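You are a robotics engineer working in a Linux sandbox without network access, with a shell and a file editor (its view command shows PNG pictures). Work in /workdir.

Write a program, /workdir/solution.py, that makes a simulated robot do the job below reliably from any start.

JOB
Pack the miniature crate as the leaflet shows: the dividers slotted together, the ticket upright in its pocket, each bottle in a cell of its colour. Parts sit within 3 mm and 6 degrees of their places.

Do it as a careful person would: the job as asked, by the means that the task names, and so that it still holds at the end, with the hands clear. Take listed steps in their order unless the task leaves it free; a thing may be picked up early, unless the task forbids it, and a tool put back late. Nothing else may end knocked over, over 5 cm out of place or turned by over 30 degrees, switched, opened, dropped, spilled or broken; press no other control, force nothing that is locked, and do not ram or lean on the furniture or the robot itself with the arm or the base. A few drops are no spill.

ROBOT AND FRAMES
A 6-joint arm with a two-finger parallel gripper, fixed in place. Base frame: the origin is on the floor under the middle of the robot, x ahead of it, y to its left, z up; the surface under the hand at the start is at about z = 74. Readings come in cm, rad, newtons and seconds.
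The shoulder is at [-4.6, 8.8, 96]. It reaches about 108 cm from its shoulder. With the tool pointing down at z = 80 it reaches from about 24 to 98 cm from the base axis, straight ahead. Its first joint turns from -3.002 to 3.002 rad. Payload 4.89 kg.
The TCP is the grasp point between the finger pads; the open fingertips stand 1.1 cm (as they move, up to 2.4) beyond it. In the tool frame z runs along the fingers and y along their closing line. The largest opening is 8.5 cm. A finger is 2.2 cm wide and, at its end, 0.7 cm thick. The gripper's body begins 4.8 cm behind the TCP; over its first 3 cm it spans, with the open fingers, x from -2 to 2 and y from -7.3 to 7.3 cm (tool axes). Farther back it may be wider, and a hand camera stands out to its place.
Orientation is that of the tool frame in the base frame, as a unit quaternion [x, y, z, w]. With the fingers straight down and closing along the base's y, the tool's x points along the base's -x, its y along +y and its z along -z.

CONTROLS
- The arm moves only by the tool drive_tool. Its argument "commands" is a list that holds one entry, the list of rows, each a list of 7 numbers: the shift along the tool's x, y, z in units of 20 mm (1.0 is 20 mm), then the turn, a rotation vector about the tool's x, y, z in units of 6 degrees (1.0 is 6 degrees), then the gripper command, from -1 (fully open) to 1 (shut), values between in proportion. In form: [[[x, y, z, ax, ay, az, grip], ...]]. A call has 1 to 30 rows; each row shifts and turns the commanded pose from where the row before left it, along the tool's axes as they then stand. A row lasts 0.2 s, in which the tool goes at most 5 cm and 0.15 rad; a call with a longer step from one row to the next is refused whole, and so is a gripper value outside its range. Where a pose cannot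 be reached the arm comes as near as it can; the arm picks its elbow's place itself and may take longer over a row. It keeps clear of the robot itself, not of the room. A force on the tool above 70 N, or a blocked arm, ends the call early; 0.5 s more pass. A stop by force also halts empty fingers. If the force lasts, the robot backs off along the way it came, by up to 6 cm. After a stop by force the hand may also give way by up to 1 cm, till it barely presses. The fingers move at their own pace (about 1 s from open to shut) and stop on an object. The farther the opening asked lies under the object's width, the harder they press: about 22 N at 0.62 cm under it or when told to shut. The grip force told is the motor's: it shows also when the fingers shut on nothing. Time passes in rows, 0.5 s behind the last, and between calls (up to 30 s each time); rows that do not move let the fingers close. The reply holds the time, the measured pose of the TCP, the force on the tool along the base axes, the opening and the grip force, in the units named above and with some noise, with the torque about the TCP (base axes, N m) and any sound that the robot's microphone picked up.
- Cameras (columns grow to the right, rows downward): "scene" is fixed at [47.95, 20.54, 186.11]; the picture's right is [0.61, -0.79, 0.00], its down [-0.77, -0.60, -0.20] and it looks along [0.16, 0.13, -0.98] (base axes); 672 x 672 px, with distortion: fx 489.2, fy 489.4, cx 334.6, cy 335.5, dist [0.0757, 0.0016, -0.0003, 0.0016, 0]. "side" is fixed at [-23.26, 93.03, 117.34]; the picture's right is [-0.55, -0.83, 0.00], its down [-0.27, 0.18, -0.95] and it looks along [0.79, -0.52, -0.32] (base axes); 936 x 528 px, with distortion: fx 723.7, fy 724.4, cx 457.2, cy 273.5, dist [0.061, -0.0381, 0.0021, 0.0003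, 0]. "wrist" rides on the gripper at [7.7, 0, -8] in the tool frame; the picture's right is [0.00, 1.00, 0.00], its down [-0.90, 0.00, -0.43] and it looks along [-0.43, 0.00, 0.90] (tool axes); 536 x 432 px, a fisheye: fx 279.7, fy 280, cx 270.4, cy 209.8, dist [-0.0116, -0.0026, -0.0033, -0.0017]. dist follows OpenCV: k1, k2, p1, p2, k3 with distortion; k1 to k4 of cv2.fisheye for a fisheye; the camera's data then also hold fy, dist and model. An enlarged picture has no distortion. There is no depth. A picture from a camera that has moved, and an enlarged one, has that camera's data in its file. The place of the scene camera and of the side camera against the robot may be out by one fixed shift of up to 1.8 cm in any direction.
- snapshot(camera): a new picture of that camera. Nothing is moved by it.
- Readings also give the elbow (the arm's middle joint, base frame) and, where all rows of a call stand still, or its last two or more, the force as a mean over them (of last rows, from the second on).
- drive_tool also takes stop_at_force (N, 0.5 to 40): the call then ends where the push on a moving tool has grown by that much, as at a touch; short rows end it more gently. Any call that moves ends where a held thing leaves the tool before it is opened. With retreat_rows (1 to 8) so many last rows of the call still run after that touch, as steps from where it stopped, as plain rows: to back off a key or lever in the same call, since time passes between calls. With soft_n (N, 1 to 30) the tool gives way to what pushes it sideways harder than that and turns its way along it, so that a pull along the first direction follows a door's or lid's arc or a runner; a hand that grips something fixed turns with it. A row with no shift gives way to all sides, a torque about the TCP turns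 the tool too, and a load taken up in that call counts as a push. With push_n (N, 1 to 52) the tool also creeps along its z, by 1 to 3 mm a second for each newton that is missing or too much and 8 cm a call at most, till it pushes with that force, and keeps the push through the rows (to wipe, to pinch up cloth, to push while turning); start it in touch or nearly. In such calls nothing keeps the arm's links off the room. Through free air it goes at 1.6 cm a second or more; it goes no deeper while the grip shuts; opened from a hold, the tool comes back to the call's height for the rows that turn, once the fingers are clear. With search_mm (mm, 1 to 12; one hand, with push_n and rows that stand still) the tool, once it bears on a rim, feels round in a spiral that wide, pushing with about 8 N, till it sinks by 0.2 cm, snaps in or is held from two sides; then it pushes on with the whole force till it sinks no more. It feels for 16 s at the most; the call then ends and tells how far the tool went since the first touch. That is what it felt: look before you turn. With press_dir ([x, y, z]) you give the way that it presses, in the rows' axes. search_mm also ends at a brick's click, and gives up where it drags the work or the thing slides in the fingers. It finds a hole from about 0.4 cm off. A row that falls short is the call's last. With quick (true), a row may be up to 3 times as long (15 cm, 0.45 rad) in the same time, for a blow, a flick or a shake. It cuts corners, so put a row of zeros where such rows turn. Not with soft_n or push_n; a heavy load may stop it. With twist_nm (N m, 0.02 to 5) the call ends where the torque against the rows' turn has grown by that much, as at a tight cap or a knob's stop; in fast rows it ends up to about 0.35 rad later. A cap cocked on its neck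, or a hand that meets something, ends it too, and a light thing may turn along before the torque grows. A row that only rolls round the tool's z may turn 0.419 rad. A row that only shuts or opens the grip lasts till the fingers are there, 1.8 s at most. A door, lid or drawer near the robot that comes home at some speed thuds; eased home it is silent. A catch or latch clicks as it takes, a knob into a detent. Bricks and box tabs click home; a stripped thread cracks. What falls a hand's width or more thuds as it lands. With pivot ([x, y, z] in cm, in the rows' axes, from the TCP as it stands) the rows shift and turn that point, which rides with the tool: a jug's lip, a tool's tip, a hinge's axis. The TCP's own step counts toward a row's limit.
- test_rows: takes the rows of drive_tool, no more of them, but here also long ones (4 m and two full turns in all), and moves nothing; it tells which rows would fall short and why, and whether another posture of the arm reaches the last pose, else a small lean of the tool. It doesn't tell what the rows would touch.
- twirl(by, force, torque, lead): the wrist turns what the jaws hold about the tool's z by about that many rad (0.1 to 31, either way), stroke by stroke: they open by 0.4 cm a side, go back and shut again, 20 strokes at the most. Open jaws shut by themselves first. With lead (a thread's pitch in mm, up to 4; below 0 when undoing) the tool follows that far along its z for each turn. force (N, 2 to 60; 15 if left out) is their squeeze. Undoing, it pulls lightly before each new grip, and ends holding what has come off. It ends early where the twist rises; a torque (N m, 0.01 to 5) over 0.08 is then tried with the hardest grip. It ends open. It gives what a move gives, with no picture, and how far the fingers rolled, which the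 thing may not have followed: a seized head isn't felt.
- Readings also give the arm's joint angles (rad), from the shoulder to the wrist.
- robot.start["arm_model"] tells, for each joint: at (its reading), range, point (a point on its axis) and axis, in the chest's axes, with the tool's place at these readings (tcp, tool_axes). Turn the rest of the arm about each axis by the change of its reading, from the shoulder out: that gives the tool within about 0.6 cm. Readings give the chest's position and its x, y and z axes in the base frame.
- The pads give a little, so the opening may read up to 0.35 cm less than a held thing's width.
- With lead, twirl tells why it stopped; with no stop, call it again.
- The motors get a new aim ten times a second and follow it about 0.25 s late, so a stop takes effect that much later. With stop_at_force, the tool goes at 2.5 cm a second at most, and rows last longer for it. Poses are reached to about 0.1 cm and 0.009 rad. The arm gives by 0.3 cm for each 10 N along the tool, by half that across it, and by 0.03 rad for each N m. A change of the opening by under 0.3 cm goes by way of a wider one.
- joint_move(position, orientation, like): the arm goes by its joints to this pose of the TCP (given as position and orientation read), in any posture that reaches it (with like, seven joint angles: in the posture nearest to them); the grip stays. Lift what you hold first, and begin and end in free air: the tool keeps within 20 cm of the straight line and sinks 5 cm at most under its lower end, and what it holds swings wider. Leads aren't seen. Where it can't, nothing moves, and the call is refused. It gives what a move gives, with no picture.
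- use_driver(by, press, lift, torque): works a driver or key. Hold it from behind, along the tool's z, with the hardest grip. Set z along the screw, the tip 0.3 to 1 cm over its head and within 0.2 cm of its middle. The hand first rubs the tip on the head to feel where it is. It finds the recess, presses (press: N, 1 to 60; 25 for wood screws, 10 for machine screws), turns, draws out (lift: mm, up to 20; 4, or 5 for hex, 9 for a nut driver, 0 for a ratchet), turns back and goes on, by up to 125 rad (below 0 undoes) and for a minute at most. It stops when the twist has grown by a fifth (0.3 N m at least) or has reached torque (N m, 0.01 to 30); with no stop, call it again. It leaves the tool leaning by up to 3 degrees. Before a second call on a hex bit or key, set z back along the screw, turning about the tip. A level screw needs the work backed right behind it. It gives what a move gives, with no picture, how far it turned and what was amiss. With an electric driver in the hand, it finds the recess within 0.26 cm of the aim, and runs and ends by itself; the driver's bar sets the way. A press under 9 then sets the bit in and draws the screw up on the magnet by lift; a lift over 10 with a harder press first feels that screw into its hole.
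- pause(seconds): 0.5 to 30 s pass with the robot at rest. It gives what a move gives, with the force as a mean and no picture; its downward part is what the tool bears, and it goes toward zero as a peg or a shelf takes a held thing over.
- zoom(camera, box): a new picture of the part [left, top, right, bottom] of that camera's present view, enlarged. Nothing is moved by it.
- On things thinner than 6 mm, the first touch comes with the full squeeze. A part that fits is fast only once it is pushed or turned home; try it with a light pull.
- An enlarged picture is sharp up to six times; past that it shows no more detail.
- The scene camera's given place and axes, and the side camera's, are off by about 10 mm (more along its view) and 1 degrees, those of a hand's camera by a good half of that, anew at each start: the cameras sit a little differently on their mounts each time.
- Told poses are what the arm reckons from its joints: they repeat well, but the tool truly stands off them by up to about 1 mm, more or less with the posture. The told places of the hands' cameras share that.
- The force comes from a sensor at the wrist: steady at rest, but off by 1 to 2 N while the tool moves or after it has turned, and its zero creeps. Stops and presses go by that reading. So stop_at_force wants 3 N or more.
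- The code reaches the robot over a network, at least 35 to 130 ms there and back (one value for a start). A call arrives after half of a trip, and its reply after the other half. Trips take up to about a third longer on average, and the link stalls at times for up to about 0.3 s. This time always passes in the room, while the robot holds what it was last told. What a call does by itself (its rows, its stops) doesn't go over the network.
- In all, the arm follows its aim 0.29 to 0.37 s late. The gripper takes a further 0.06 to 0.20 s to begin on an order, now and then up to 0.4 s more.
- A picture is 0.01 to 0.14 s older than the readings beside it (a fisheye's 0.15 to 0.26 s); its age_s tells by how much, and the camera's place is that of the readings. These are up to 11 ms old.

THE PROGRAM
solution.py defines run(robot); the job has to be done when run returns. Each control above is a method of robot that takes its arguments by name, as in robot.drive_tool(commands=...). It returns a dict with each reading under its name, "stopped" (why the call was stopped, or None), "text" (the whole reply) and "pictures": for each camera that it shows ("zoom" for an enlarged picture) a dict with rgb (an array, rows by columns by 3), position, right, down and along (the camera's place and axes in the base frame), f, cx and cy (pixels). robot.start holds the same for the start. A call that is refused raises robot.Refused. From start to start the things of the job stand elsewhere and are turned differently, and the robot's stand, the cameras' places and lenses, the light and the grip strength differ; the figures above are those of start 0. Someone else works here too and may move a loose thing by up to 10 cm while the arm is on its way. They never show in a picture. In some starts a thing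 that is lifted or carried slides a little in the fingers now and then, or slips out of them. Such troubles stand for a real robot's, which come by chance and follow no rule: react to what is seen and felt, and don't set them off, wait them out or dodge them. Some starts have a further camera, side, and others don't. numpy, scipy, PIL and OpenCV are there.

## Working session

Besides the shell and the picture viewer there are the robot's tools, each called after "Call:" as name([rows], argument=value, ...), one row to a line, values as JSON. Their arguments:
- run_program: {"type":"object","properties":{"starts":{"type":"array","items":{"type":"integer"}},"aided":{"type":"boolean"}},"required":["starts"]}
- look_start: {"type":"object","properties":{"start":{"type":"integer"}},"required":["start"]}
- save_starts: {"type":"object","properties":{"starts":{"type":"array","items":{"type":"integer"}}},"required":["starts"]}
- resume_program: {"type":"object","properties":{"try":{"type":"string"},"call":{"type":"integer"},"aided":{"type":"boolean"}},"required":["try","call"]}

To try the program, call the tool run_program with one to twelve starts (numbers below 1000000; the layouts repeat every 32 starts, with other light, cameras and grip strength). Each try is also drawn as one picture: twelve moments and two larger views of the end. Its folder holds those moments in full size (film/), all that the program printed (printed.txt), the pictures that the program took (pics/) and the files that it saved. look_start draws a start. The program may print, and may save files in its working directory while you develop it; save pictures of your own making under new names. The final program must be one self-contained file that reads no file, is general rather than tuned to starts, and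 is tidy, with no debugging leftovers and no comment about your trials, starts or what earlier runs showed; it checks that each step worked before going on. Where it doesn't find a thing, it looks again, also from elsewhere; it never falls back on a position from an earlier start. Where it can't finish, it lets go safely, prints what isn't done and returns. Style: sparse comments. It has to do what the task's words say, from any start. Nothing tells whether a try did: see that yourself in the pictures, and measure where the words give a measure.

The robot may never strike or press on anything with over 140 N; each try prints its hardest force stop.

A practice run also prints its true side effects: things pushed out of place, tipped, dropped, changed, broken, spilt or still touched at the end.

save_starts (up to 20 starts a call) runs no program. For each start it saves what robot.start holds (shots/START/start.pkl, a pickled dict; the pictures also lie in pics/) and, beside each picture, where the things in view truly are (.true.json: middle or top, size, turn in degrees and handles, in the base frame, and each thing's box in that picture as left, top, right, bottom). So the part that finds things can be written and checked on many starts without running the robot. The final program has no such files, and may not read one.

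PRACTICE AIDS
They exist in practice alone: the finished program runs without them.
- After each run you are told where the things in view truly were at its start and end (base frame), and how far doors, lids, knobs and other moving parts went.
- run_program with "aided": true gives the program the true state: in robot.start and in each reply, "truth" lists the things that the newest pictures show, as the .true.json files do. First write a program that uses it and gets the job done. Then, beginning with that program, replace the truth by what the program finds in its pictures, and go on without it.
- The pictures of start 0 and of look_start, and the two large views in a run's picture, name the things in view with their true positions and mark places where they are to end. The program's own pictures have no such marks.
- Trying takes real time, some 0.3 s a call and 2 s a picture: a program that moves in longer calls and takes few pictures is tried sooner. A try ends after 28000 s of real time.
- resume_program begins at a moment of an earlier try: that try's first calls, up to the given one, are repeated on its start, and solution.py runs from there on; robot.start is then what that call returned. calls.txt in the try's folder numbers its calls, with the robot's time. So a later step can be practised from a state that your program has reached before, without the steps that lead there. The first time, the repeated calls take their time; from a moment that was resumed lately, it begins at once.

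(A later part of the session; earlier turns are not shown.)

```bash
cd /workdir/dev; cat p2_shapes.py p3_vision.py
```

```text
# Shapes. Convex pieces are given by their corners, obstacles by points on their skin.

def box(x, y, z):
    return np.array(list(itertools.product(x, y, z)), float)


def lathe(profile, sides=32):
    angle = np.arange(sides) * 2 * np.pi / sides
    return np.concatenate([np.c_[r * np.cos(angle), r * np.sin(angle), np.full(sides, z)] for z, r in profile])


def span(low, high, spacing=0.6):
    return np.linspace(low, high, int(np.ceil((high - low) / spacing)) + 1)


def fence(x, y, heights):
    return np.r_[box(span(-x, x), (-y, y), heights), box((-x, x), span(-y, y), heights)]


class Plate:
    """A divider or the ticket. Its origin is the middle of its top edge, with x along that edge.
    Its marks (slots or barcode) and the blank points beside them tell the top from the foot."""

    def __init__(self, name, length, height, thickness, tint, chamfer, marks, blank, depths):
        self.name, self.length, self.height, self.thickness, self.tint = name, length, height, thickness, tint
        a, b = length / 2, thickness / 2
        self.corners = np.r_[box((-a, a), (-b, b), (0, 2 * chamfer - height)),
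                             box((chamfer - a, a - chamfer), (-b, b), (-height,))]
        self.skin = box(span(-a, a), (-b, b), span(-height, 0, 0.75))
        self.narrow = min(length, height)
        self.middle, self.foot = np.array([0, 0, -height / 2]), np.array([0, 0, -height])
        self.upturned = Pose(self.foot, rot([0, np.pi, 0]))
        self.marks, self.blank = (box(np.r_[x, -np.array(x)], (0,), -span(*depths, 0.2)) for x in (marks, blank))

    def upper(self, depth):
        """The piece of it that lies within this depth of the top edge."""
        return [(np.maximum(self.corners, [-np.inf, -np.inf, -depth]), self.tint)]


LONG = Plate("long divider", 16.8, 6.0, 0.3, "wood", 0.3, (0, 4.1), (0.7, 3.4, 4.8), (0.7, 2.5))
SHORT = Plate("short divider", 12.7, 6.0, 0.3, "wood", 0.3, (2.05,), (1.35, 2.75), (3.5, 5.3))
TICKET = Plate("ticket", 5.6, 6.6, 0.2, "ticket", 0.0, (0.3, 0.9, 1.5), (2.5,), (4.2, 5.2))
HALF_TURN = standing(0, 0, 0, np.pi)

# The crate's origin is on the table under its middle; its pocket is on the -y side.
CRATE_HALF = np.array([8.74, 6.69])
RIM, FLOOR, PITCH, WALL = 5.35, 0.4, 4.1, 0.7
GRID_TOP = FLOOR + LONG.height
CRATE = box((-CRATE_HALF[0], CRATE_HALF[0]), (-CRATE_HALF[1], CRATE_HALF[1]), (0, RIM))
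POCKET_Y, POCKET_FLOOR, POCKET_TOP = -6.86, 1.4, 3.45
POCKET_LIP = box(span(-2.8, 2.8), (-7.15,), (POCKET_TOP,))
BRACKETS = box((-10.8, -9.8, 9.8, 10.8), (-6.6, -5.4, -4.2, 4.2, 5.4, 6.6), (0.7,))
CRATE_SKIN = np.r_[fence(*CRATE_HALF, (1.5, 3, 3.8, 4.6, RIM)), fence(*CRATE_HALF - WALL, (3.5, RIM)), POCKET_LIP, BRACKETS]
CELLS = [np.array([(column - 1.5) * PITCH, (1 - row) * PITCH, FLOOR]) for row in range(3) for column in range(4)]

# The rack's slots run along its x; the first holds the ticket.
RACK_HALF, RACK_FLOOR, RACK_TOP = (5.0, 11.6), 0.6, 2.2
RACK = box(*[(-half, half) for half in RACK_HALF], (0, RACK_TOP))
RACK_SKIN = np.r_[box(*[span(-half, half) for half in RACK_HALF], (RACK_TOP,)), fence(*RACK_HALF, (0.8, 1.5))]

# A bottle's origin is the middle of its foot.
BOTTLE_R, BOTTLE_H, CAP_R, CAP_FOOT = 1.75, 9.8, 0.97, 7.65
BODY = lathe([(0, 1.55), (0.25, BOTTLE_R), (6.0, BOTTLE_R), (7.3, 0.85)])
CAP = lathe([(CAP_FOOT, CAP_R), (BOTTLE_H, CAP_R)])
BOTTLE_SKIN = lathe([(z, BOTTLE_R) for z in span(0, 6, 1)] + [(6.7, 1.3)] + [(z, CAP_R) for z in span(7.4, BOTTLE_H)], 16)
BOTTLE_HULL = lathe([(0, 2.0), (6.5, 2.0), (BOTTLE_H + 0.2, 1.2)], 12)
COLOURS = ("red", "blue", "white")

# The leaflet's origin is the middle of the discs in its view from above; it leans back towards +y.
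LEAFLET_LEAN, DISC_PITCH, DISC_RISE = 0.52, 2.08, 4.8
LEAFLET_SKIN = box(span(-35, 8, 1.2), (0,), span(-DISC_RISE, 26, 1.2)) @ rot([-LEAFLET_LEAN, 0, 0]).T


def fingertip(opening):
    """How far the fingertips stand beyond the TCP."""
    return np.sqrt(32.66 - (opening / 2 - 0.6) ** 2) - 3.315


def hand_boxes(opening):
    """The half of the hand on the tool's +y side, as boxes: lowest and highest corner."""
    pad, tip = opening / 2, fingertip(opening)
    return np.array([[(-1.1, pad, tip - 0.8), (1.1, pad + 0.75, tip)],
                     [(-1.1, pad, tip - 3.9), (1.1, pad + 1.35, tip - 0.8)],
                     [(-1.9, pad, -4.8), (1.9, pad + 3.05, tip - 3.9)],
                     [(-2.0, -1, -9.5), (2.0, 6.4 + opening / 9, -4.8)],
                     [(-4.0, -1, -21), (4.0, 4.2, -7.5)],
                     [(3.0, -1, -12.5), (10.4, 1.6, -7.0)],
                     [(-6.5, -1, -32), (6.5, 6.5, -21)]])


def hand_pieces(opening):
    return [box(*corners.T) * [1, side, 1] for corners in hand_boxes(opening) for side in (1, -1)]


def clearance(pose, opening, obstacles):
    """The hand's distance from the obstacles and the table, 3 at the most."""
    local = pose.inverse()(obstacles)
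    local = local[(abs(local - [2, 0, -14]) < [12, 11, 20]).all(1)]
    local[:, 1] = abs(local[:, 1])
    boxes = hand_boxes(opening)
    gaps = np.maximum(boxes[:, None, 0] - local, local - boxes[:, None, 1]).max(2)
    upward = pose.R[2] * [1, -np.sign(pose.R[2, 1]), 1]
    lowest = pose.p[2] + (boxes * upward).min(1).sum(1).min()
    return min(gaps.min(initial=3.0), lowest - TABLE)


# Seeing

# Mixes of red, green and blue (each over the table's) that are high on one material and zero on the table.
TINTS = {"dark": (-1, 0, 1), "wood": (1, -1, 0), "ticket": (-1.2, 2.2, -1), "gold": (0, 1, -1),
         "red": (1, -1, 0), "blue": (-0.5, -0.5, 1), "white": (-1, -1, 2)}
LEAST_STEP = {"dark": 0.15, "wood": 0.04, "ticket": 0.12, "gold": 0.1, "red": 0.1, "blue": 0.06, "white": 0.06}


def table_colour(view, centre, near, far):
    """The commonest bright colour of the table top in a ring round a point."""
    grid = np.mgrid[-far:far:1.0, -far:far:1.0, 0:1].reshape(3, -1).T
    points = at_height(centre, TABLE) + grid[(np.hypot(*grid.T[:2]) >= near) & (np.hypot(*grid.T[:2]) <= far)]
    smooth = cv2.GaussianBlur(view.rgb.astype(np.float32), (0, 0), 1.5)
    colours = sample(smooth, view.project(points[view.sees(points)])) + 1
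    if len(colours) < 50:
        return None
    colours = colours[colours[:, 1] >= 0.5 * np.percentile(colours[:, 1], 80)]
    hue = np.log(colours[:, [0, 2]] / colours[:, 1:2])
    trials = hue[::len(hue) // 300 + 1]
    alike = np.linalg.norm(hue[None] - trials[:, None], axis=2) < 0.02
    return np.median(colours[alike[alike.sum(1).argmax()]], axis=0)


class Picture(View):
    """A view whose colours are measured against the table's."""

    def __init__(self, picture, table, error):
        super().__init__(picture)
        self.pose = self.told.nudged(error)
        self.colour = cv2.GaussianBlur(self.rgb.astype(np.float32), (0, 0), 0.9) / np.float32(table)
        self.cache = {}
        self.hand = []

    def tint(self, name):
        if name not in self.cache:
            mix = self.colour @ np.float32(TINTS[name])
            # The crate is told from its shadow by its hue, and from pale metal by its darkness.
            self.cache[name] = 3.5 * np.clip(mix, -0.05, 0.1) - self.colour.mean(2) if name == "dark" else mix
        return self.cache[name]

    def mask(self, name):
        if "masks" not in self.cache:
            r, g, b = np.log(self.colour + 0.025).transpose(2, 0, 1)
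            warm, cool, lit = r - g, b - g, self.colour.max(2) > 0.18
            level = self.rgb / max(215.0, np.sort(self.rgb[..., 0], axis=None)[-40])
            burnt = np.uint8((level.min(2) > 0.84) & (level[..., :2].min(2) > 0.98))
            glare = ((level[..., 0] > 0.97) & (level[..., 1] > 0.88) & (cool < 0.02)
                     | (g > 0.4) & (cool < -0.07) & (warm < 0.07) | (cv2.morphologyEx(burnt, cv2.MORPH_OPEN, np.ones((5, 5))) > 0))
            masks = {"dark": (g < -0.45) & (abs(warm + 0.05) < 0.15) & (cool > 0.08) & (cool < 0.42),
                     "red": lit & (warm > 0.55) & (cool > -0.45),
                     "blue": lit & (cool > 0.45) & (warm < 0.1),
                     "white": (g > -0.45) & (cool > 0.045) & (cool < 0.3) & (abs(warm + 0.03) < 0.1),
                     "gold": lit & (cool < -0.45) & (warm < 0.05 - 0.36 * cool) & (warm > -0.12) | glare,
                     "ticket": lit & (cool < -0.35) & (warm < -0.22 * cool),
                     "wood": lit & (warm > 0.08) & (warm < 0.55) & (cool < -0.03) & (cool > -2.2 * warm),
                     "table": (g > -1.2) & (abs(warm) < 0.06) & (abs(cool) < 0.06)}
            self.cache["masks"] = {key: value.astype(np.float32) for key, value in masks.items()}
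        return self.cache["masks"][name]

    def share(self, name, points):
        """How much of the given points shows that material."""
        values = sample(self.mask(name), self.project(points))
        return np.nan_to_num(values).mean(-1)

    def from_above(self, image, centre, z, half, cell):
        """An image as a map of the plane at height z; the first index is x."""
        steps = np.arange(-half, half + 1e-6, cell)
        grid = np.stack(np.meshgrid(centre[0] + steps, centre[1] + steps, [z], indexing="ij"), -1)[:, :, 0]
        return np.float32(np.nan_to_num(sample(image, self.project(grid))) * self.sees(grid)), grid


def hull_order(view, points):
    rays = unit(points - view.pose.p)
    axis = unit(rays.mean(0))
    across = unit(np.cross(axis, view.pose.R[:, 0]))
    flat = np.c_[rays @ across, rays @ np.cross(axis, across)] / np.maximum(rays @ axis, 0.05)[:, None]
    return cv2.convexHull(np.float32(flat * 1000), returnPoints=False)[:, 0]


def outline(view, corners, spacing):
    """Points on a convex piece's silhouette, and the outward directions there."""
    ring = corners[hull_order(view, corners)]
    points, outward = [], []
    for a, b in zip(ring, np.roll(ring, -1, axis=0)):
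        normal = unit(np.cross(b - a, a - view.pose.p))
        normal *= np.sign(normal @ (a - corners.mean(0)))
        count = int(np.linalg.norm(b - a) / spacing) + (3 if len(corners) < 20 else 1)
        points.append(a + np.outer((np.arange(count) + 1) / (count + 1), b - a))
        outward.append(np.tile(normal, (count, 1)))
    return np.concatenate(points), np.concatenate(outward)


def covered(view, points, corners, margin=0.0):
    """Which points lie, for this camera, within a convex piece's silhouette."""
    ring = corners[hull_order(view, corners)] - view.pose.p
    normals = unit(np.cross(ring, np.roll(ring, -1, axis=0)))
    normals *= np.sign(normals @ ring.mean(0))[:, None]
    return ((points - view.pose.p) @ normals.T > -margin * np.linalg.norm(points - view.pose.p, axis=-1)[..., None]
            / np.linalg.norm(ring.mean(0))).all(-1)


def in_view(view, pieces):
    return [piece for piece in pieces if view.sees(piece, -100).any()]


def hidden(view, points, cover=()):
    """Which points the hand or the given pieces hide."""
    pieces = view.hand + in_view(view, cover)
    return np.any([np.zeros(len(points), bool)] + [covered(view, points, piece, 0.12) for piece in pieces], 0)


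def in_sight(view, pose, points, tint):
    return ~hidden(view, points)


def edge_planes(view, points, outward, tint, reach):
    """Seeks the material's edge across each outline point. Returns which were found, and for those
    the normals (camera axes) of the planes through the camera and the edge."""
    steps = np.linspace(-1, 1, 2 * int(np.clip(reach / 0.012, 12, 60)) + 1) * (reach + 0.06)
    line = points[:, None] + steps[None, :, None] * outward[:, None]
    profile = sample(view.tint(tint), view.project(line))
    profile[~view.sees(line)] = np.nan
    gap = max(1, int(round(0.05 / (steps[1] - steps[0]))))
    drop = np.nan_to_num(profile[:, :-2 * gap] - profile[:, 2 * gap:])
    if tint != "dark":
        drop *= profile[:, 2 * gap:] < 0.75 * profile[:, :-2 * gap]
    best = np.clip((drop * np.exp(-0.3 * (steps[gap:-gap] / reach) ** 2)).argmax(1), 1, drop.shape[1] - 2)
    before, peak, after = (drop[np.arange(len(drop)), best + k] for k in (-1, 0, 1))
    shift = np.clip(0.5 * (before - after) / np.minimum(before - 2 * peak + after, -1e-6), -1, 1)
    edge = points + outward * (steps[best + gap] + shift * (steps[1] - steps[0]))[:, None]
    ray = unit(edge - view.pose.p)
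    normal = unit(outward - ray * (outward * ray).sum(1)[:, None])
    found = peak > LEAST_STEP[tint] * 0.6
    return found, normal[found] @ view.pose.R


def settle(residuals, x, sigma, scale):
    """Robust Gauss-Newton; sigma is the prior spread of x about zero, and zero holds a value fixed."""
    free = np.flatnonzero(sigma)
    x = x.copy()
    for _ in range(6):
        r = residuals(x)
        J = np.stack([(residuals(x + 1e-4 * np.eye(len(x))[i]) - r) / 1e-4 for i in free], 1)
        weight = 1 / (1 + (r / scale) ** 2) ** 2 / 0.05 ** 2
        prior = 1 / sigma[free] ** 2
        x[free] -= np.linalg.solve(J.T @ (J * weight[:, None]) + np.diag(prior), J.T @ (weight * r) + prior * x[free])
    return x


class Fit:
    """Moves a model until its outline lies on the edges in the views. With camera_sigma, the
    views' common mounting error is found as well."""

    def __init__(self, views, pieces, pose, sigma, reaches, keep=None, camera_sigma=np.zeros(6), error=None):
        x = np.r_[np.zeros(6), np.zeros(6) if error is None else error]
        sigma = np.r_[sigma, camera_sigma].astype(float)
        eye = (lambda view, x: view.pose) if error is None else (lambda view, x: view.told.nudged(x[6:]))
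        self.support, self.marks = 0.0, []
        for reach in reaches:
            marks, tried, now = [], 0, pose.nudged(x[:6])
            for view in views:
                view = copy.copy(view)
                view.pose = eye(view, x)
                for corners, tint in pieces:
                    points, outward = outline(view, now(corners), 0.35)
                    use = view.sees(points, 4) & (keep(view, now, points, tint) if keep else True)
                    if use.any():
                        found, normals = edge_planes(view, points[use], outward[use], tint, reach)
                        marks.append((view, now.inverse()(points[use][found]), normals))
                        tried += use.sum()
            if sum(len(mark[1]) for mark in marks) < 6:
                self.support = 0.0
                break

            def residuals(x):
                model = pose.nudged(x[:6])
                return np.concatenate([((eye(view, x).inverse() * model)(points) * normals).sum(1)
                                       for view, points, normals in marks])

            x = settle(residuals, x, sigma, max(0.06, reach / 2))
            close = abs(residuals(x)) < 0.07
            self.support = close.sum() / tried
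            self.marks = np.concatenate([mark[1] for mark in marks])[close]
            #D
            self.debug = (marks, residuals(x))
            #E
        self.pose, self.shift, self.error = pose.nudged(x[:6]), x[:6], x[6:]


def find_crate(view, centre, half):
    """The dark rectangle of the crate's size with the table all round it, or None."""
    cell = 0.5
    dark, grid = view.from_above(view.mask("dark"), centre, TABLE + RIM - 1, half, cell)
    table, _ = view.from_above(view.mask("table"), centre, TABLE + RIM - 1, half, cell)
    x, y = np.mgrid[-34:35, -34:35] * cell
    best = (0.62, None)
    for yaw in np.arange(0, np.pi, np.pi / 30):
        u, v = x * np.cos(yaw) + y * np.sin(yaw), y * np.cos(yaw) - x * np.sin(yaw)
        beyond = np.maximum(abs(u) - CRATE_HALF[0], abs(v) - CRATE_HALF[1])
        inside, ring = np.float32(beyond < -0.3), np.float32((beyond > 0.8) & (beyond < 3.5))
        blur = lambda image, kernel: cv2.filter2D(image, -1, kernel / kernel.sum(), borderType=0)
        score = blur(dark, inside) ** 2 * (1 - blur(dark, ring)) * np.minimum(1, 0.4 + 1.2 * blur(table, ring))
        i = np.unravel_index(score.argmax(), score.shape)
        if score[i] > best[0]:
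            best = (score[i], standing(*grid[i][:2], TABLE, yaw))
    return best[1]


def crate_edges(view, crate, points, tint):
    """The rim's edges against the table, away from the pocket on either side."""
    x, y, z = crate.inverse()(points).T
    eye = crate.inverse()(view.pose.p)
    clear = np.where(abs(x) > CRATE_HALF[0] - 0.01, CRATE_HALF[0] - eye[0] * np.sign(x), CRATE_HALF[1] - eye[1] * np.sign(y))
    return (z > RIM - 0.01) & (clear > 1.0) & ((abs(x) > 4.2) | (clear > 5.0))


def read_leaflet(view, crate):
    """The colours in the leaflet's view from above, as rows from the back, and the leaflet's pose; or None."""
    count, _, stats, centres = cv2.connectedComponentsWithStats(np.uint8(view.mask("gold")))
    centres = centres[1:][stats[1:, 4] >= 8]
    if not 12 <= len(centres) <= 400:
        return None
    cells = np.array([(c, r) for r in range(3) for c in range(4)], float)
    angle = np.arange(16) * np.pi / 8
    rings = cells[:, None] + 0.345 * np.c_[np.cos(angle), np.sin(angle)]
    best = (0.8, None)
    for corner in centres:
        near = centres[np.argsort(np.linalg.norm(centres - corner, axis=1))[1:6]] - corner
        for right, down in itertools.permutations(near, 2):
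            if right[0] * down[1] - right[1] * down[0] < 0.6 * np.linalg.norm(right) * np.linalg.norm(down):
                continue
            guess = corner + cells @ [right, down]
            gaps = np.linalg.norm(guess[:, None] - centres, axis=2)
            if gaps.min(1).max() > 0.6 * np.linalg.norm(right) or len(set(gaps.argmin(1))) < 12:
                continue
            dots = centres[gaps.argmin(1)]
            H = cv2.findHomography(cells, dots)[0]
            if H is None:
                continue
            warp = lambda p: cv2.perspectiveTransform(p.reshape(-1, 1, 2), H).reshape(p.shape)
            spots = view.on_plane(dots, TABLE + 4)
            upright = flat_distance(spots[:4].mean(0), crate.p) > flat_distance(spots[8:].mean(0), crate.p)
            if not upright or abs(warp(cells) - dots).max() > 0.1 * np.linalg.norm(right):
                continue
            shares = np.nan_to_num([sample(view.mask(colour), warp(rings)).mean(1) for colour in COLOURS])
            if shares.max(0).mean() > best[0] and shares.max(0).min() > 0.55:
                row = view.on_plane(dots[4:8], TABLE + DISC_RISE * np.cos(LEAFLET_LEAN))
                if abs(np.linalg.norm(row[3] - row[0]) / (3 * DISC_PITCH) - 1) < 0.25:
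                    pose = standing(*row.mean(0), bearing(row[3] - row[0]))
                    best = (shares.max(0).mean(), ([COLOURS[i] for i in shares.argmax(0)], pose))
    return best[1]


def colourful_patch(view):
    """The box round the places where red, blue, gold and paper lie close together: the leaflet's drawings."""
    size = int(view.f[0] * 0.16) | 1
    near = [cv2.blur(view.mask(name), (size, size)) > least for name, least in (("red", 0.002), ("white", 0.25))]
    near.append(cv2.blur(view.mask("table"), (size, size)) < 0.3)
    count, _, stats, _ = cv2.connectedComponentsWithStats(cv2.dilate(np.uint8(np.all(near, 0)), np.ones((size, size))))
    return [(x, y, x + w, y + h) for x, y, w, h, _ in sorted(stats[1:], key=lambda s: -s[4])[:3]]


def silhouette(view, pieces, shrink=1):
    image = np.zeros((view.rgb.shape[0] // shrink, view.rgb.shape[1] // shrink), np.uint8)
    for corners in pieces:
        pixels = np.clip((view.project(corners) + 0.5) / shrink - 0.5, -4000, 4000)
        cv2.fillConvexPoly(image, cv2.convexHull(np.int32(pixels * 8)), 1, shift=3)
    return image


def find_patch(view, mask, crate, width):
    """The middle of the mask's largest patch of about that width on the table, or None."""
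    patches, grid = view.from_above(mask, crate.p, TABLE + 3, 70, 0.5)
    score = cv2.blur(patches, (2 * width + 1, 2 * width + 1))
    i = np.unravel_index(score.argmax(), score.shape)
    near = (np.linalg.norm(grid - grid[i], axis=-1) < 0.8 * width) & (patches > 0.5)
    return grid[near].mean(0) if score[i] > 0.25 else None


def find_rack(view, centre, parts):
    """The pose at which the rack, with these parts in it, best covers the wood in the picture, or None."""
    size = (view.rgb.shape[1] // 3, view.rgb.shape[0] // 3)
    small = lambda name: cv2.resize(view.mask(name), size, interpolation=cv2.INTER_AREA)
    gain = np.maximum(small("wood"), small("ticket")) - small("table")
    yellow = small("ticket")
    pieces = [part.slot(part.plate.corners) for part in parts] + [RACK]
    tickets = [part.slot(TICKET.corners) for part in parts if part.plate is TICKET]

    def score(x):
        rack = standing(x[0], x[1], TABLE, x[2])
        whole, ticket = (silhouette(view, map(rack, group), 3) for group in (pieces, tickets))
        return (gain * whole).sum() + 2 * (yellow * ticket).sum(), whole.sum()

    def climb(x, steps):
        top = score(x)[0]
        for step in steps:
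            moves = np.r_[np.eye(3), -np.eye(3)] * [step, step, step / 10]
            for _ in range(12):
                value, there = max(((score(x + move)[0], x + move) for move in moves), key=lambda t: t[0])
                if value <= top:
                    break
                top, x = value, there
        return top, x

    tops = sorted((climb(np.r_[centre[:2], yaw], (2.0, 1.0)) for yaw in np.arange(12) * np.pi / 6), key=lambda t: -t[0])
    top, x = max((climb(x, (1.0, 0.5, 0.25, 0.12, 0.06)) for _, x in tops[:3]), key=lambda t: t[0])
    #D
    dbg('rack score', top / max(1, score(x)[1]), np.round(x, 2), np.degrees(x[2]))
    #E
    return standing(x[0], x[1], TABLE, x[2]) if top > 0.7 * max(1, score(x)[1]) else None


def stray_map(view, plate, known):
    """Above zero where the plate's material shows outside the known things, below zero where it cannot be."""
    material = np.maximum(view.mask("ticket"), view.mask("gold")) if plate is TICKET else view.mask("wood")
    material = cv2.morphologyEx(material, cv2.MORPH_CLOSE, np.ones((7, 7)))
    clear = 1 - cv2.dilate(silhouette(view, in_view(view, known) + view.hand), np.ones((5, 5)))
    return clear * (material - (1 - material) * (0.3 + 0.7 * view.mask("table")))


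def find_plate(views, plate, centre, known):
    """The pose, at any tilt, in which the plate best covers what the known things leave unexplained; or None."""
    cells = box(span(0.5, plate.length - 0.5, 1.1) - plate.length / 2, (0,), span(0.5, plate.height - 0.5, 1.1) - plate.height / 2)
    maps = [cv2.GaussianBlur(stray_map(view, plate, known), (0, 0), 0.35 * view.f[0] / np.linalg.norm(centre - view.pose.p))
            for view in views]

    def score(x):
        R = Rotation.from_euler("ZYX", x[:, 3:]).as_matrix()
        points = x[:, None, :3] + cells @ R.transpose(0, 2, 1)
        total = 3 * np.minimum(0, points[..., 2].min(1) - TABLE)
        for view, gain in zip(views, maps):
            ray = x[:, :3] - view.pose.p
            area = (abs((unit(ray) * R[:, :, 1]).sum(1)) + 0.08) * (25 / np.linalg.norm(ray, axis=1)) ** 2
            total += area * np.nan_to_num(sample(gain, view.project(points))).mean(1)
        return total * plate.length * plate.height / len(views)

    random = np.random.default_rng(0)
    x = random.uniform([-10, -10, 0.2, 0, -0.15, 0], [10, 10, 7, np.pi, 0.15, np.pi], (12000, 6)) + np.r_[centre[:2], TABLE, 0, 0, 0]
    for count, step in zip(np.geomspace(120, 6, 30).astype(int), np.geomspace(1.2, 0.04, 30)):
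        x = x[np.argsort(-score(x))[:count]]
        trials = x + step * random.normal(size=(40, count, 6)) * [1, 1, 0.7, 0.15, 0.08, 0.25] * (np.arange(40) > 0)[:, None, None]
        x = trials[score(trials.reshape(-1, 6)).reshape(40, count).argmax(0), np.arange(count)]
    best = x[score(x).argmax()]
    rough = Pose(best[:3], Rotation.from_euler("ZYX", best[3:]).as_matrix())
    fit = Fit(views, [(plate.corners - plate.middle, plate.tint)], rough, np.array([1, 1, 1, 0.3, 0.1, 0.1]), (0.7, 0.5, 0.3, 0.15, 0.1),
              lambda view, pose, points, tint: ~hidden(view, points, known))
    dbg('find_plate', score(x).max().round(1), best.round(2).tolist(), fit.shift.round(2), round(fit.support, 2), len(fit.marks))
    if fit.support < 0.45 or len(fit.marks) < 25:
        return None
    level = lambda points: np.nan_to_num([sample(view.tint(plate.tint), view.project(points)).mean() for view in views]).mean()
    ways = [fit.pose * Pose(np.zeros(3), rot([turn, 0, 0])) * Pose(-plate.middle) for turn in (0, np.pi)]
    dbg('ways', ['%.2f %.2f' % (pose.R[2, 2], level(pose(plate.marks)) / level(pose(plate.blank))) for pose in ways])
    pose = min(ways, key=lambda pose: level(pose(plate.marks)) / level(pose(plate.blank)) - (pose.R[2, 2] > 0.85))
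    return pose if pose.R[2, 1] > 0 else pose * HALF_TURN


class Part:
    """A plate with its slot in the rack and its seat in the crate."""

    def __init__(self, plate, slot, x, y, yaw=0.0):
        self.plate, self.name, self.skin = plate, plate.name, plate.skin
        self.slot = Pose([0, 4.0 * slot - 10, RACK_FLOOR + plate.height])
        self.seat = standing(x, y, (POCKET_FLOOR if plate is TICKET else FLOOR) + plate.height, yaw)
        self.pose = None
        self.place = "rack"


class Bottle:
    skin = BOTTLE_SKIN

    def __init__(self, colour, pose, score=0.0):
        self.colour, self.pose, self.score = colour, pose, score
        self.name = colour + " bottle"
        self.failures = 0

    @property
    def upright(self):
        return self.pose.R[2, 2] > 0.9

    @property
    def middle(self):
        return self.pose([0, 0, BOTTLE_H / 2])

    @property
    def pieces(self):
        return [(CAP, "gold"), (BODY, self.colour)]


def bottle_edges(view, pose, points, tint):
    return ~hidden(view, points, [] if tint == "gold" else [pose(CAP)])


def cap_shows(view, pose):
    return view.share("gold", pose(lathe([(BOTTLE_H, 0.2), (BOTTLE_H, 0.5)], 8))) > 0.6


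def lying(cap, yaw):
    """The pose of a bottle on its side, from the middle of its cap and the way that it points."""
    return Pose(cap - heading(yaw) * (CAP_FOOT + BOTTLE_H) / 2, rot(yaw * UP) @ rot([0, np.pi / 2, 0]))


def judge_bottle(view, pose):
    """How well a bottle at this pose explains the picture, and its colour."""
    body = pose(lathe([(z, 1.4) for z in (1.5, 3, 4.5, 5.5, 6.2)], 10))
    cap = pose(lathe([(z, 0.6) for z in (8.2, 8.8, 9.4)], 6))
    body = body[~covered(view, body, pose(CAP), 0.15)]
    if len(body) < 5 or not view.sees(cap).all():
        return 0.0, COLOURS[0]
    shares = [view.share(colour, body) for colour in COLOURS]
    colour = COLOURS[int(np.argmax(shares))]
    points, outward = outline(view, pose(BODY[::2]), 0.7)
    spill = view.share(colour, points + 0.7 * outward)
    points, outward = outline(view, pose(CAP[::2]), 0.7)
    spill = max(spill, view.share("gold", points + 0.5 * outward))
    return max(shares) * view.share("gold", cap) * (1 - 0.8 * spill), colour


def find_bottles(view, floor, cover):
    """All bottles in a picture that stand or lie at that height, found from their gold caps.
    Gold that is partly hidden, or that belongs to the cover, is never taken for a lying bottle's cap."""
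    _, _, stats, centres = cv2.connectedComponentsWithStats(np.uint8(view.mask("gold")))
    bottles = []
    for area, centre in zip(stats[1:, 4], centres[1:]):
        if area < 8 or view.rays(centre)[0, 2] > -0.25:
            continue
        foot = at_height(view.on_plane(centre, floor + (CAP_FOOT + BOTTLE_H) / 2)[0], floor)
        expected = cv2.contourArea(cv2.convexHull(np.float32(view.project(foot + CAP))))
        if not 0.25 < area / max(expected, 1) < 1.7:
            continue
        trials = [Pose(foot)]
        cap = view.on_plane(centre, floor + BOTTLE_R)
        ring = cap + lathe([(0, 1.8)], 8)
        if (judge_bottle(view, trials[0])[0] < 0.75 and view.sees(ring).all()
                and not hidden(view, ring).any() and not hidden(view, cap, cover).any()):
            trials += [lying(cap[0], yaw) for yaw in np.arange(36) * np.pi / 18]
        (score, colour), pose = max(((judge_bottle(view, pose), pose) for pose in trials), key=lambda t: t[0][0])
        if score > 0.42:
            bottles.append(Bottle(colour, pose, score))
    return bottles
```

```bash
cd /workdir/dev; cat p4_bench.py
```

```text
# Looking about, and moving among what has been seen

class Bench:
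    def __init__(self, robot):
        self.robot = robot
        self.arm = Arm(robot)
        self.kin, self.home = self.arm.kin, self.arm.pose
        self.lenses = {name: View(robot.start["pictures"][name]) for name in ("scene", "wrist")}
        self.mount = self.arm.pose.inverse() * self.lenses["wrist"].told
        self.error = {name: np.zeros(6) for name in self.lenses}
        self.table = {}
        self.crate = self.rack = self.leaflet = None
        self.parts = [Part(LONG, 5, 0, PITCH / 2), Part(LONG, 4, 0, -PITCH / 2), Part(SHORT, 3, 0, 0, np.pi / 2),
                      Part(SHORT, 2, PITCH, 0, np.pi / 2), Part(SHORT, 1, -PITCH, 0, np.pi / 2), Part(TICKET, 0, 0, POCKET_Y)]
        self.bottles = []
        self.packed = {}
        self.load = self.held = self.source = self.dropped = None

    def camera(self, name):
        view = self.lenses[name]
        if name == "wrist":
            view.told = self.arm.pose * self.mount
        return view.corrected(self.error[name])

    def look(self, name="wrist", points=None, box=None):
        """A picture, enlarged to the given points or box if there are any."""
        if points is not None:
            pixels = self.camera(name).project(points)
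            box = np.r_[pixels.min(0) - 6, pixels.max(0) + 6]
        if box is None:
            picture = self.robot.snapshot(camera=name)["pictures"][name]
        else:
            size = np.array(self.lenses[name].rgb.shape[1::-1])
            half = np.maximum((np.array(box[2:]) - box[:2]) / 2, size[0] / 12)
            middle = np.clip((np.array(box[2:]) + box[:2]) / 2, 20, size - 20)
            box = np.r_[np.maximum(middle - half, 0), np.minimum(middle + half, size)]
            picture = self.robot.zoom(camera=name, box=[int(v) for v in box])["pictures"]["zoom"]
        table = self.table.get(name)
        if table is None and self.crate:
            table = self.table[name] = table_colour(View(picture), self.crate.p, 13, 30)
        if table is None:
            table = table_colour(View(picture), self.arm.pose.p, 0, 45)
        if table is None:
            raise Mishap("the table is not in view")
        #D
        self.log_picture(name, picture, table)
        #E
        view = Picture(picture, table, self.error[name])
        view.hand = [self.arm.pose(piece) for piece in hand_pieces(self.arm.width)[:8]] if name == "wrist" else []
        return view

    #D
    def log_picture(self, name, picture, table):
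        import pickle
        self.count = getattr(self, 'count', 0) + 1
        self.truth = self.robot.last.get('truth')
        pr = lambda p: None if p is None else (p.p, p.R)
        meta = dict(name=name, pic={k: v for k, v in picture.items()}, table=table, error=self.error[name].copy(),
                    tool=(self.arm.pose.p, self.arm.pose.R), width=self.arm.width, truth=self.truth, tag=getattr(self, 'tag', ''),
                    crate=pr(self.crate), rack=pr(self.rack), leaflet=pr(self.leaflet), held=pr(self.held), call=self.robot.calls,
                    parts=[(p.place, pr(p.pose)) for p in self.parts], bottles=[(b.colour, pr(b.pose)) for b in self.bottles], packed={k: b.colour for k, b in self.packed.items()})
        meta['pic']['rgb'] = None
        meta['sum'] = int(picture['rgb'].astype(np.int64).sum())
        pickle.dump(meta, open('meta_%03d.pkl' % self.count, 'wb'))
        dbg('  pic', self.count, name, meta['tag'], 'call', self.robot.calls)

    def log_truth(self, word, near):
        things = self.truth.get('things') if isinstance(self.truth, dict) else self.truth
        for t in things or []:
            if word in t['name'] and np.linalg.norm(np.array(t['centre']) - near) < 2:
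                dbg('    truth', t['name'], t['centre'], 'off', np.round(np.array(t['centre']) - near, 2), 'yaw', t['yaw'], 'tilt', t['tilt'])
    #E

    def obstacles(self, without=None):
        things = [thing for thing in [*self.parts, *self.bottles, *self.packed.values()]
                  if thing.pose and thing is not without and thing is not self.load]
        fixed = [(self.crate, CRATE_SKIN), (self.rack, RACK_SKIN), (self.leaflet, LEAFLET_SKIN)]
        return np.concatenate([np.zeros((0, 3))] + [thing.pose(thing.skin) for thing in things]
                              + [pose(skin) for pose, skin in fixed if pose])

    def room(self, pose, opening, obstacles):
        return min(clearance(pose, opening, obstacles), self.kin.wrist_clearance(pose, obstacles))

    def shortfall(self, pose):
        """How much higher the hand and its load have to be to pass over standing bottles."""
        lack = HAND_HEIGHT - pose(np.concatenate(hand_pieces(self.arm.opening)))[:, 2].min()
        if self.load:
            lack = max(lack, CARRY_HEIGHT - (pose * self.held)(self.load.skin)[:, 2].min())
        return max(0.0, lack)

    def aloft(self, pose):
        for _ in range(2):
            pose = pose.shifted(self.shortfall(self.kin.eased(pose)) * UP)
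        return self.kin.eased(pose)

    def travel(self, goal, rest=2):
        """Up and across, round the leaflet if need be, to the goal or to carrying height above it."""
        arm, obstacles = self.arm, self.obstacles()
        start, end = self.aloft(arm.aim), self.aloft(goal)
        dip = max(self.shortfall(pose) for pose in arm.path([end], 4.0, start))
        start, end = (self.kin.eased(pose.shifted(dip * UP)) for pose in (start, end))
        routes = [[end]]
        for back in (6, 14, 24):
            a, b = (pose.shifted(back * unit(at_height(self.kin.foot - pose.p, 0))) for pose in (start, end))
            routes += [[a, end], [b, end], [a, b, end]]
        room = lambda legs: min(self.room(pose, arm.opening, obstacles) for pose in arm.path(legs, 4.0, start))
        legs = next((legs for legs in routes if room(legs) > 0.9), None) or max(routes, key=room)
        dbg('route', routes.index(legs), round(room(legs), 2))
        if room(legs) < min(0.2, self.room(start, arm.opening, obstacles) - 0.2) or not self.kin.reaches(end, spare=0):
            raise Blocked("there is no free way for the hand")
        legs = [start] * int(start.p[2] > arm.aim.p[2] + 0.2) + legs
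        arm.move(*legs, step=3.0 if self.load else 4.5, rest=rest)

    def view_from(self, eye, yaws, lean=0.0):
        """Brings the hand camera to a point, facing the yaw that takes the least turn; tells whether it got there."""
        poses = [self.kin.eased(Pose(eye - tool(yaw, lean) @ HAND_CAMERA, tool(yaw, lean))) for yaw in np.atleast_1d(yaws)]
        roll = self.kin.solve(self.arm.aim)[1]
        self.arm.opening = FULL_OPEN
        for pose in sorted(poses, key=lambda pose: abs(self.kin.solve(pose)[1] - roll)):
            with contextlib.suppress(Blocked):
                self.travel(pose)
                return True
        return False

    def lookouts(self):
        """Pictures of the table from both cameras, with the arm in one place after another."""
        yield self.look("scene")
        home = bearing((self.crate or self.arm.pose).p - self.kin.foot)
        for radius, turn in ((42, -0.9), (62, -0.6), (42, -0.2), (66, -0.2), (62, 0.2), (62, 0.55), (42, 0.8)):
            if self.view_from(at_height(self.kin.foot + radius * heading(home + turn), TABLE + 40), home + turn):
                yield self.look("scene")
                yield self.look("wrist")

    def locate_crate(self):
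        self.tag = 'crate'
        for view in self.lookouts():
            crate = find_crate(view, self.kin.foot + [35, 0, 0], 110)
            if crate:
                self.crate = crate if crate.R[:, 1] @ crate.p > 0 else crate * HALF_TURN
                if self.calibrate(view):
                    return
                self.crate, self.table = None, {}
        raise Trouble("the crate was not found")

    def calibrate(self, first):
        """Finds the crate's exact place and how the cameras truly sit, from several views of its rim."""
        rough, flat = self.crate, np.array([3, 3, 0, 0, 0, 0.2])
        self.view_from(rough([0, -3, 32]), rough.yaw + np.pi / 2)
        view = self.look()
        crate = find_crate(view, rough.p, 25)
        if not crate:
            return False
        crate = standing(*crate.p, rough.yaw + wrap(crate.yaw - rough.yaw, np.pi))
        self.crate = Fit([view], [(CRATE, "dark")], crate, flat, (1.5, 0.8, 0.5), crate_edges).pose
        views = []
        for turn, rise, aside in ((0, 27, 0), (0, 18, -7), (0, 18, 7), (1, 18, 0), (-1, 18, 0)):
            yaw = self.crate.yaw + np.pi / 2 * (1 + turn)
            self.view_from(self.crate([aside, 0, RIM + rise]) - heading(yaw) * (CRATE_HALF[1 - abs(turn)] - 2.8), yaw)
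            views.append(self.look(points=self.crate(CRATE[1::2] * [1.2, 1.25, 1])))
        fit = Fit(views, [(CRATE, "dark")], self.crate, flat, (1.5, 1.0, 0.7, 0.4, 0.2, 0.12), crate_edges,
                  np.array([0.5, 0.5, 1.0, 0.01, 0.01, 0.01]), np.zeros(6))
        dbg('calib', np.round(fit.pose.p, 3), np.degrees(fit.pose.yaw), np.round(fit.error, 4).tolist(), fit.support)
        if fit.support < 0.7:
            return False
        self.front, self.crate, self.error["wrist"] = fit.pose, fit.pose, fit.error
        dbg('pocket', views[0].corrected(fit.error).share("table", self.crate(POCKET_LIP)))
        if views[0].corrected(fit.error).share("table", self.crate(POCKET_LIP)) > 0.7:
            self.crate = self.crate * HALF_TURN
        if not first.hand:
            mine = Fit([first], [(CRATE, "dark")], rough, flat, (1.2, 0.8)).pose
            turn = rot(wrap(self.crate.yaw - mine.yaw, np.pi) * UP)
            error = first.told.inverse() * Pose(self.crate.p, turn) * Pose(-mine.p) * first.told
            self.error["scene"] = np.r_[error.p, turn_of(error.R)]
            dbg('scene error', self.error['scene'].round(3))
        return True

    def read_plan(self):
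        self.tag = 'leaflet'
        for x, y, z, lean in ((4, 7, 31, 0.15), (14, 5, 30, 0.2), (-8, 5, 30, 0.2), (0, -6, 26, 0.6), (25, -20, 36, 0.6), (-25, -20, 36, 0.6)):
            self.view_from(self.front([x, y, z]), self.front.yaw + np.pi / 2, lean)
            for name in ("wrist", "scene"):
                for patch in colourful_patch(self.look(name)):
                    reading = read_leaflet(self.look(name, box=patch), self.crate)
                    if reading and all(reading[0].count(colour) == 4 for colour in COLOURS):
                        plan, self.leaflet = reading
                        dbg('plan', plan, (self.front.inverse() * self.leaflet).p.round(1), np.degrees(self.leaflet.yaw))
                        return plan
        raise Trouble("the leaflet could not be read")

    def locate_rack(self):
        self.tag = 'rack'
        racked = [part for part in self.parts if part.place == "rack"]
        for view in self.lookouts():
            centre = find_patch(view, view.mask("wood"), self.crate, 20)
            if centre is not None:
                yaw = bearing(centre - self.kin.foot)
                self.view_from(at_height(centre, TABLE + 30) - heading(yaw) * 9, yaw)
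                rack = find_rack(self.look(points=at_height(centre, TABLE) + lathe([(0, 18), (7, 18)])), centre, racked)
                if rack:
                    return self.set_rack(rack)
        raise Trouble("the rack was not found")

    def set_rack(self, rack):
        self.rack = rack
        for part in self.parts:
            if part.place == "rack":
                part.pose = rack * part.slot

    def refit_rack(self, views, cover=()):
        """Corrects the rack's pose, and tells whether it is where it was thought to be."""
        plates = [*cover, *(part.pose(part.plate.corners) for part in self.parts if part.place == "rack")]
        fit = Fit(views, [(RACK, "wood")], self.rack, np.array([0.5, 0.5, 0, 0, 0, 0.05]), (0.55, 0.3, 0.15, 0.1),
                  lambda view, pose, points, tint: ~hidden(view, points, plates))
        dbg('rack refit', fit.shift.round(2), round(fit.support, 2))
        if fit.support > 0.35:
            self.set_rack(fit.pose)
        return fit.support > 0.35

    def over_crate(self, point, margin=0.0):
        return (abs(self.crate.inverse()(point)[:2]) < CRATE_HALF + margin).all()

    def packed_caps(self):
        return [bottle.pose(CAP) for bottle in self.packed.values()]

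    def notice_bottles(self, view):
        """Brings the list of loose bottles up to date with a picture, and returns those that it shows."""
        seen = []
        for found in find_bottles(view, TABLE, self.packed_caps() + [self.leaflet(LEAFLET_SKIN)]):
            if self.over_crate(found.middle) or cdist(self.leaflet(LEAFLET_SKIN), [found.middle]).min() < 1.5:
                continue
            known = [bottle for bottle in self.bottles if bottle.colour == found.colour and bottle not in seen
                     and flat_distance(bottle.middle, found.middle) < 3]
            seen.append(known[0] if known else found)
            seen[-1].pose = found.pose
            self.bottles = [bottle for bottle in self.bottles if bottle not in known] + seen[-1:]
        for bottle in [bottle for bottle in self.bottles if bottle not in seen]:
            if view.share("table", bottle.pose(lathe([(z, 0.6) for z in (6.5, 8, 9.5)], 6))) > 0.8:
                self.bottles.remove(bottle)
        dbg('bottles seen', len(seen), 'known', len(self.bottles), 'packed', len(self.packed))
        return seen

    def survey(self):
        self.tag = 'survey'
        self.notice_bottles(self.look("scene", points=self.front(box((-30, 58), (-26, 36), (0, 10)))))

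    def refit_crate(self, view, cover=()):
        keep = lambda view, pose, points, tint: crate_edges(view, pose, points, tint) & ~hidden(view, points, cover)
        fit = Fit([view], [(CRATE, "dark")], self.crate, np.array([0.2, 0.2, 0, 0, 0, 0.02]), (0.4, 0.2, 0.12), keep)
        dbg('crate refit', fit.shift.round(3), round(fit.support, 2), len(fit.marks))
        if fit.support > 0.5:
            self.crate = fit.pose

    def look_into_crate(self, turn=0):
        """A picture from above; with a turn, one from a little aside."""
        eye = self.crate(5 * heading(0.8 + 2 * turn) * bool(turn) + (RIM + 20) * UP)
        self.view_from(eye, self.crate.yaw + np.arange(4) * np.pi / 2, -0.2)
        view = self.look(points=self.crate(CRATE * [1.2, 1.3, 1.8]))
        self.refit_crate(view, [bottle.pose(BOTTLE_HULL) for bottle in self.packed.values()])
        return view
```

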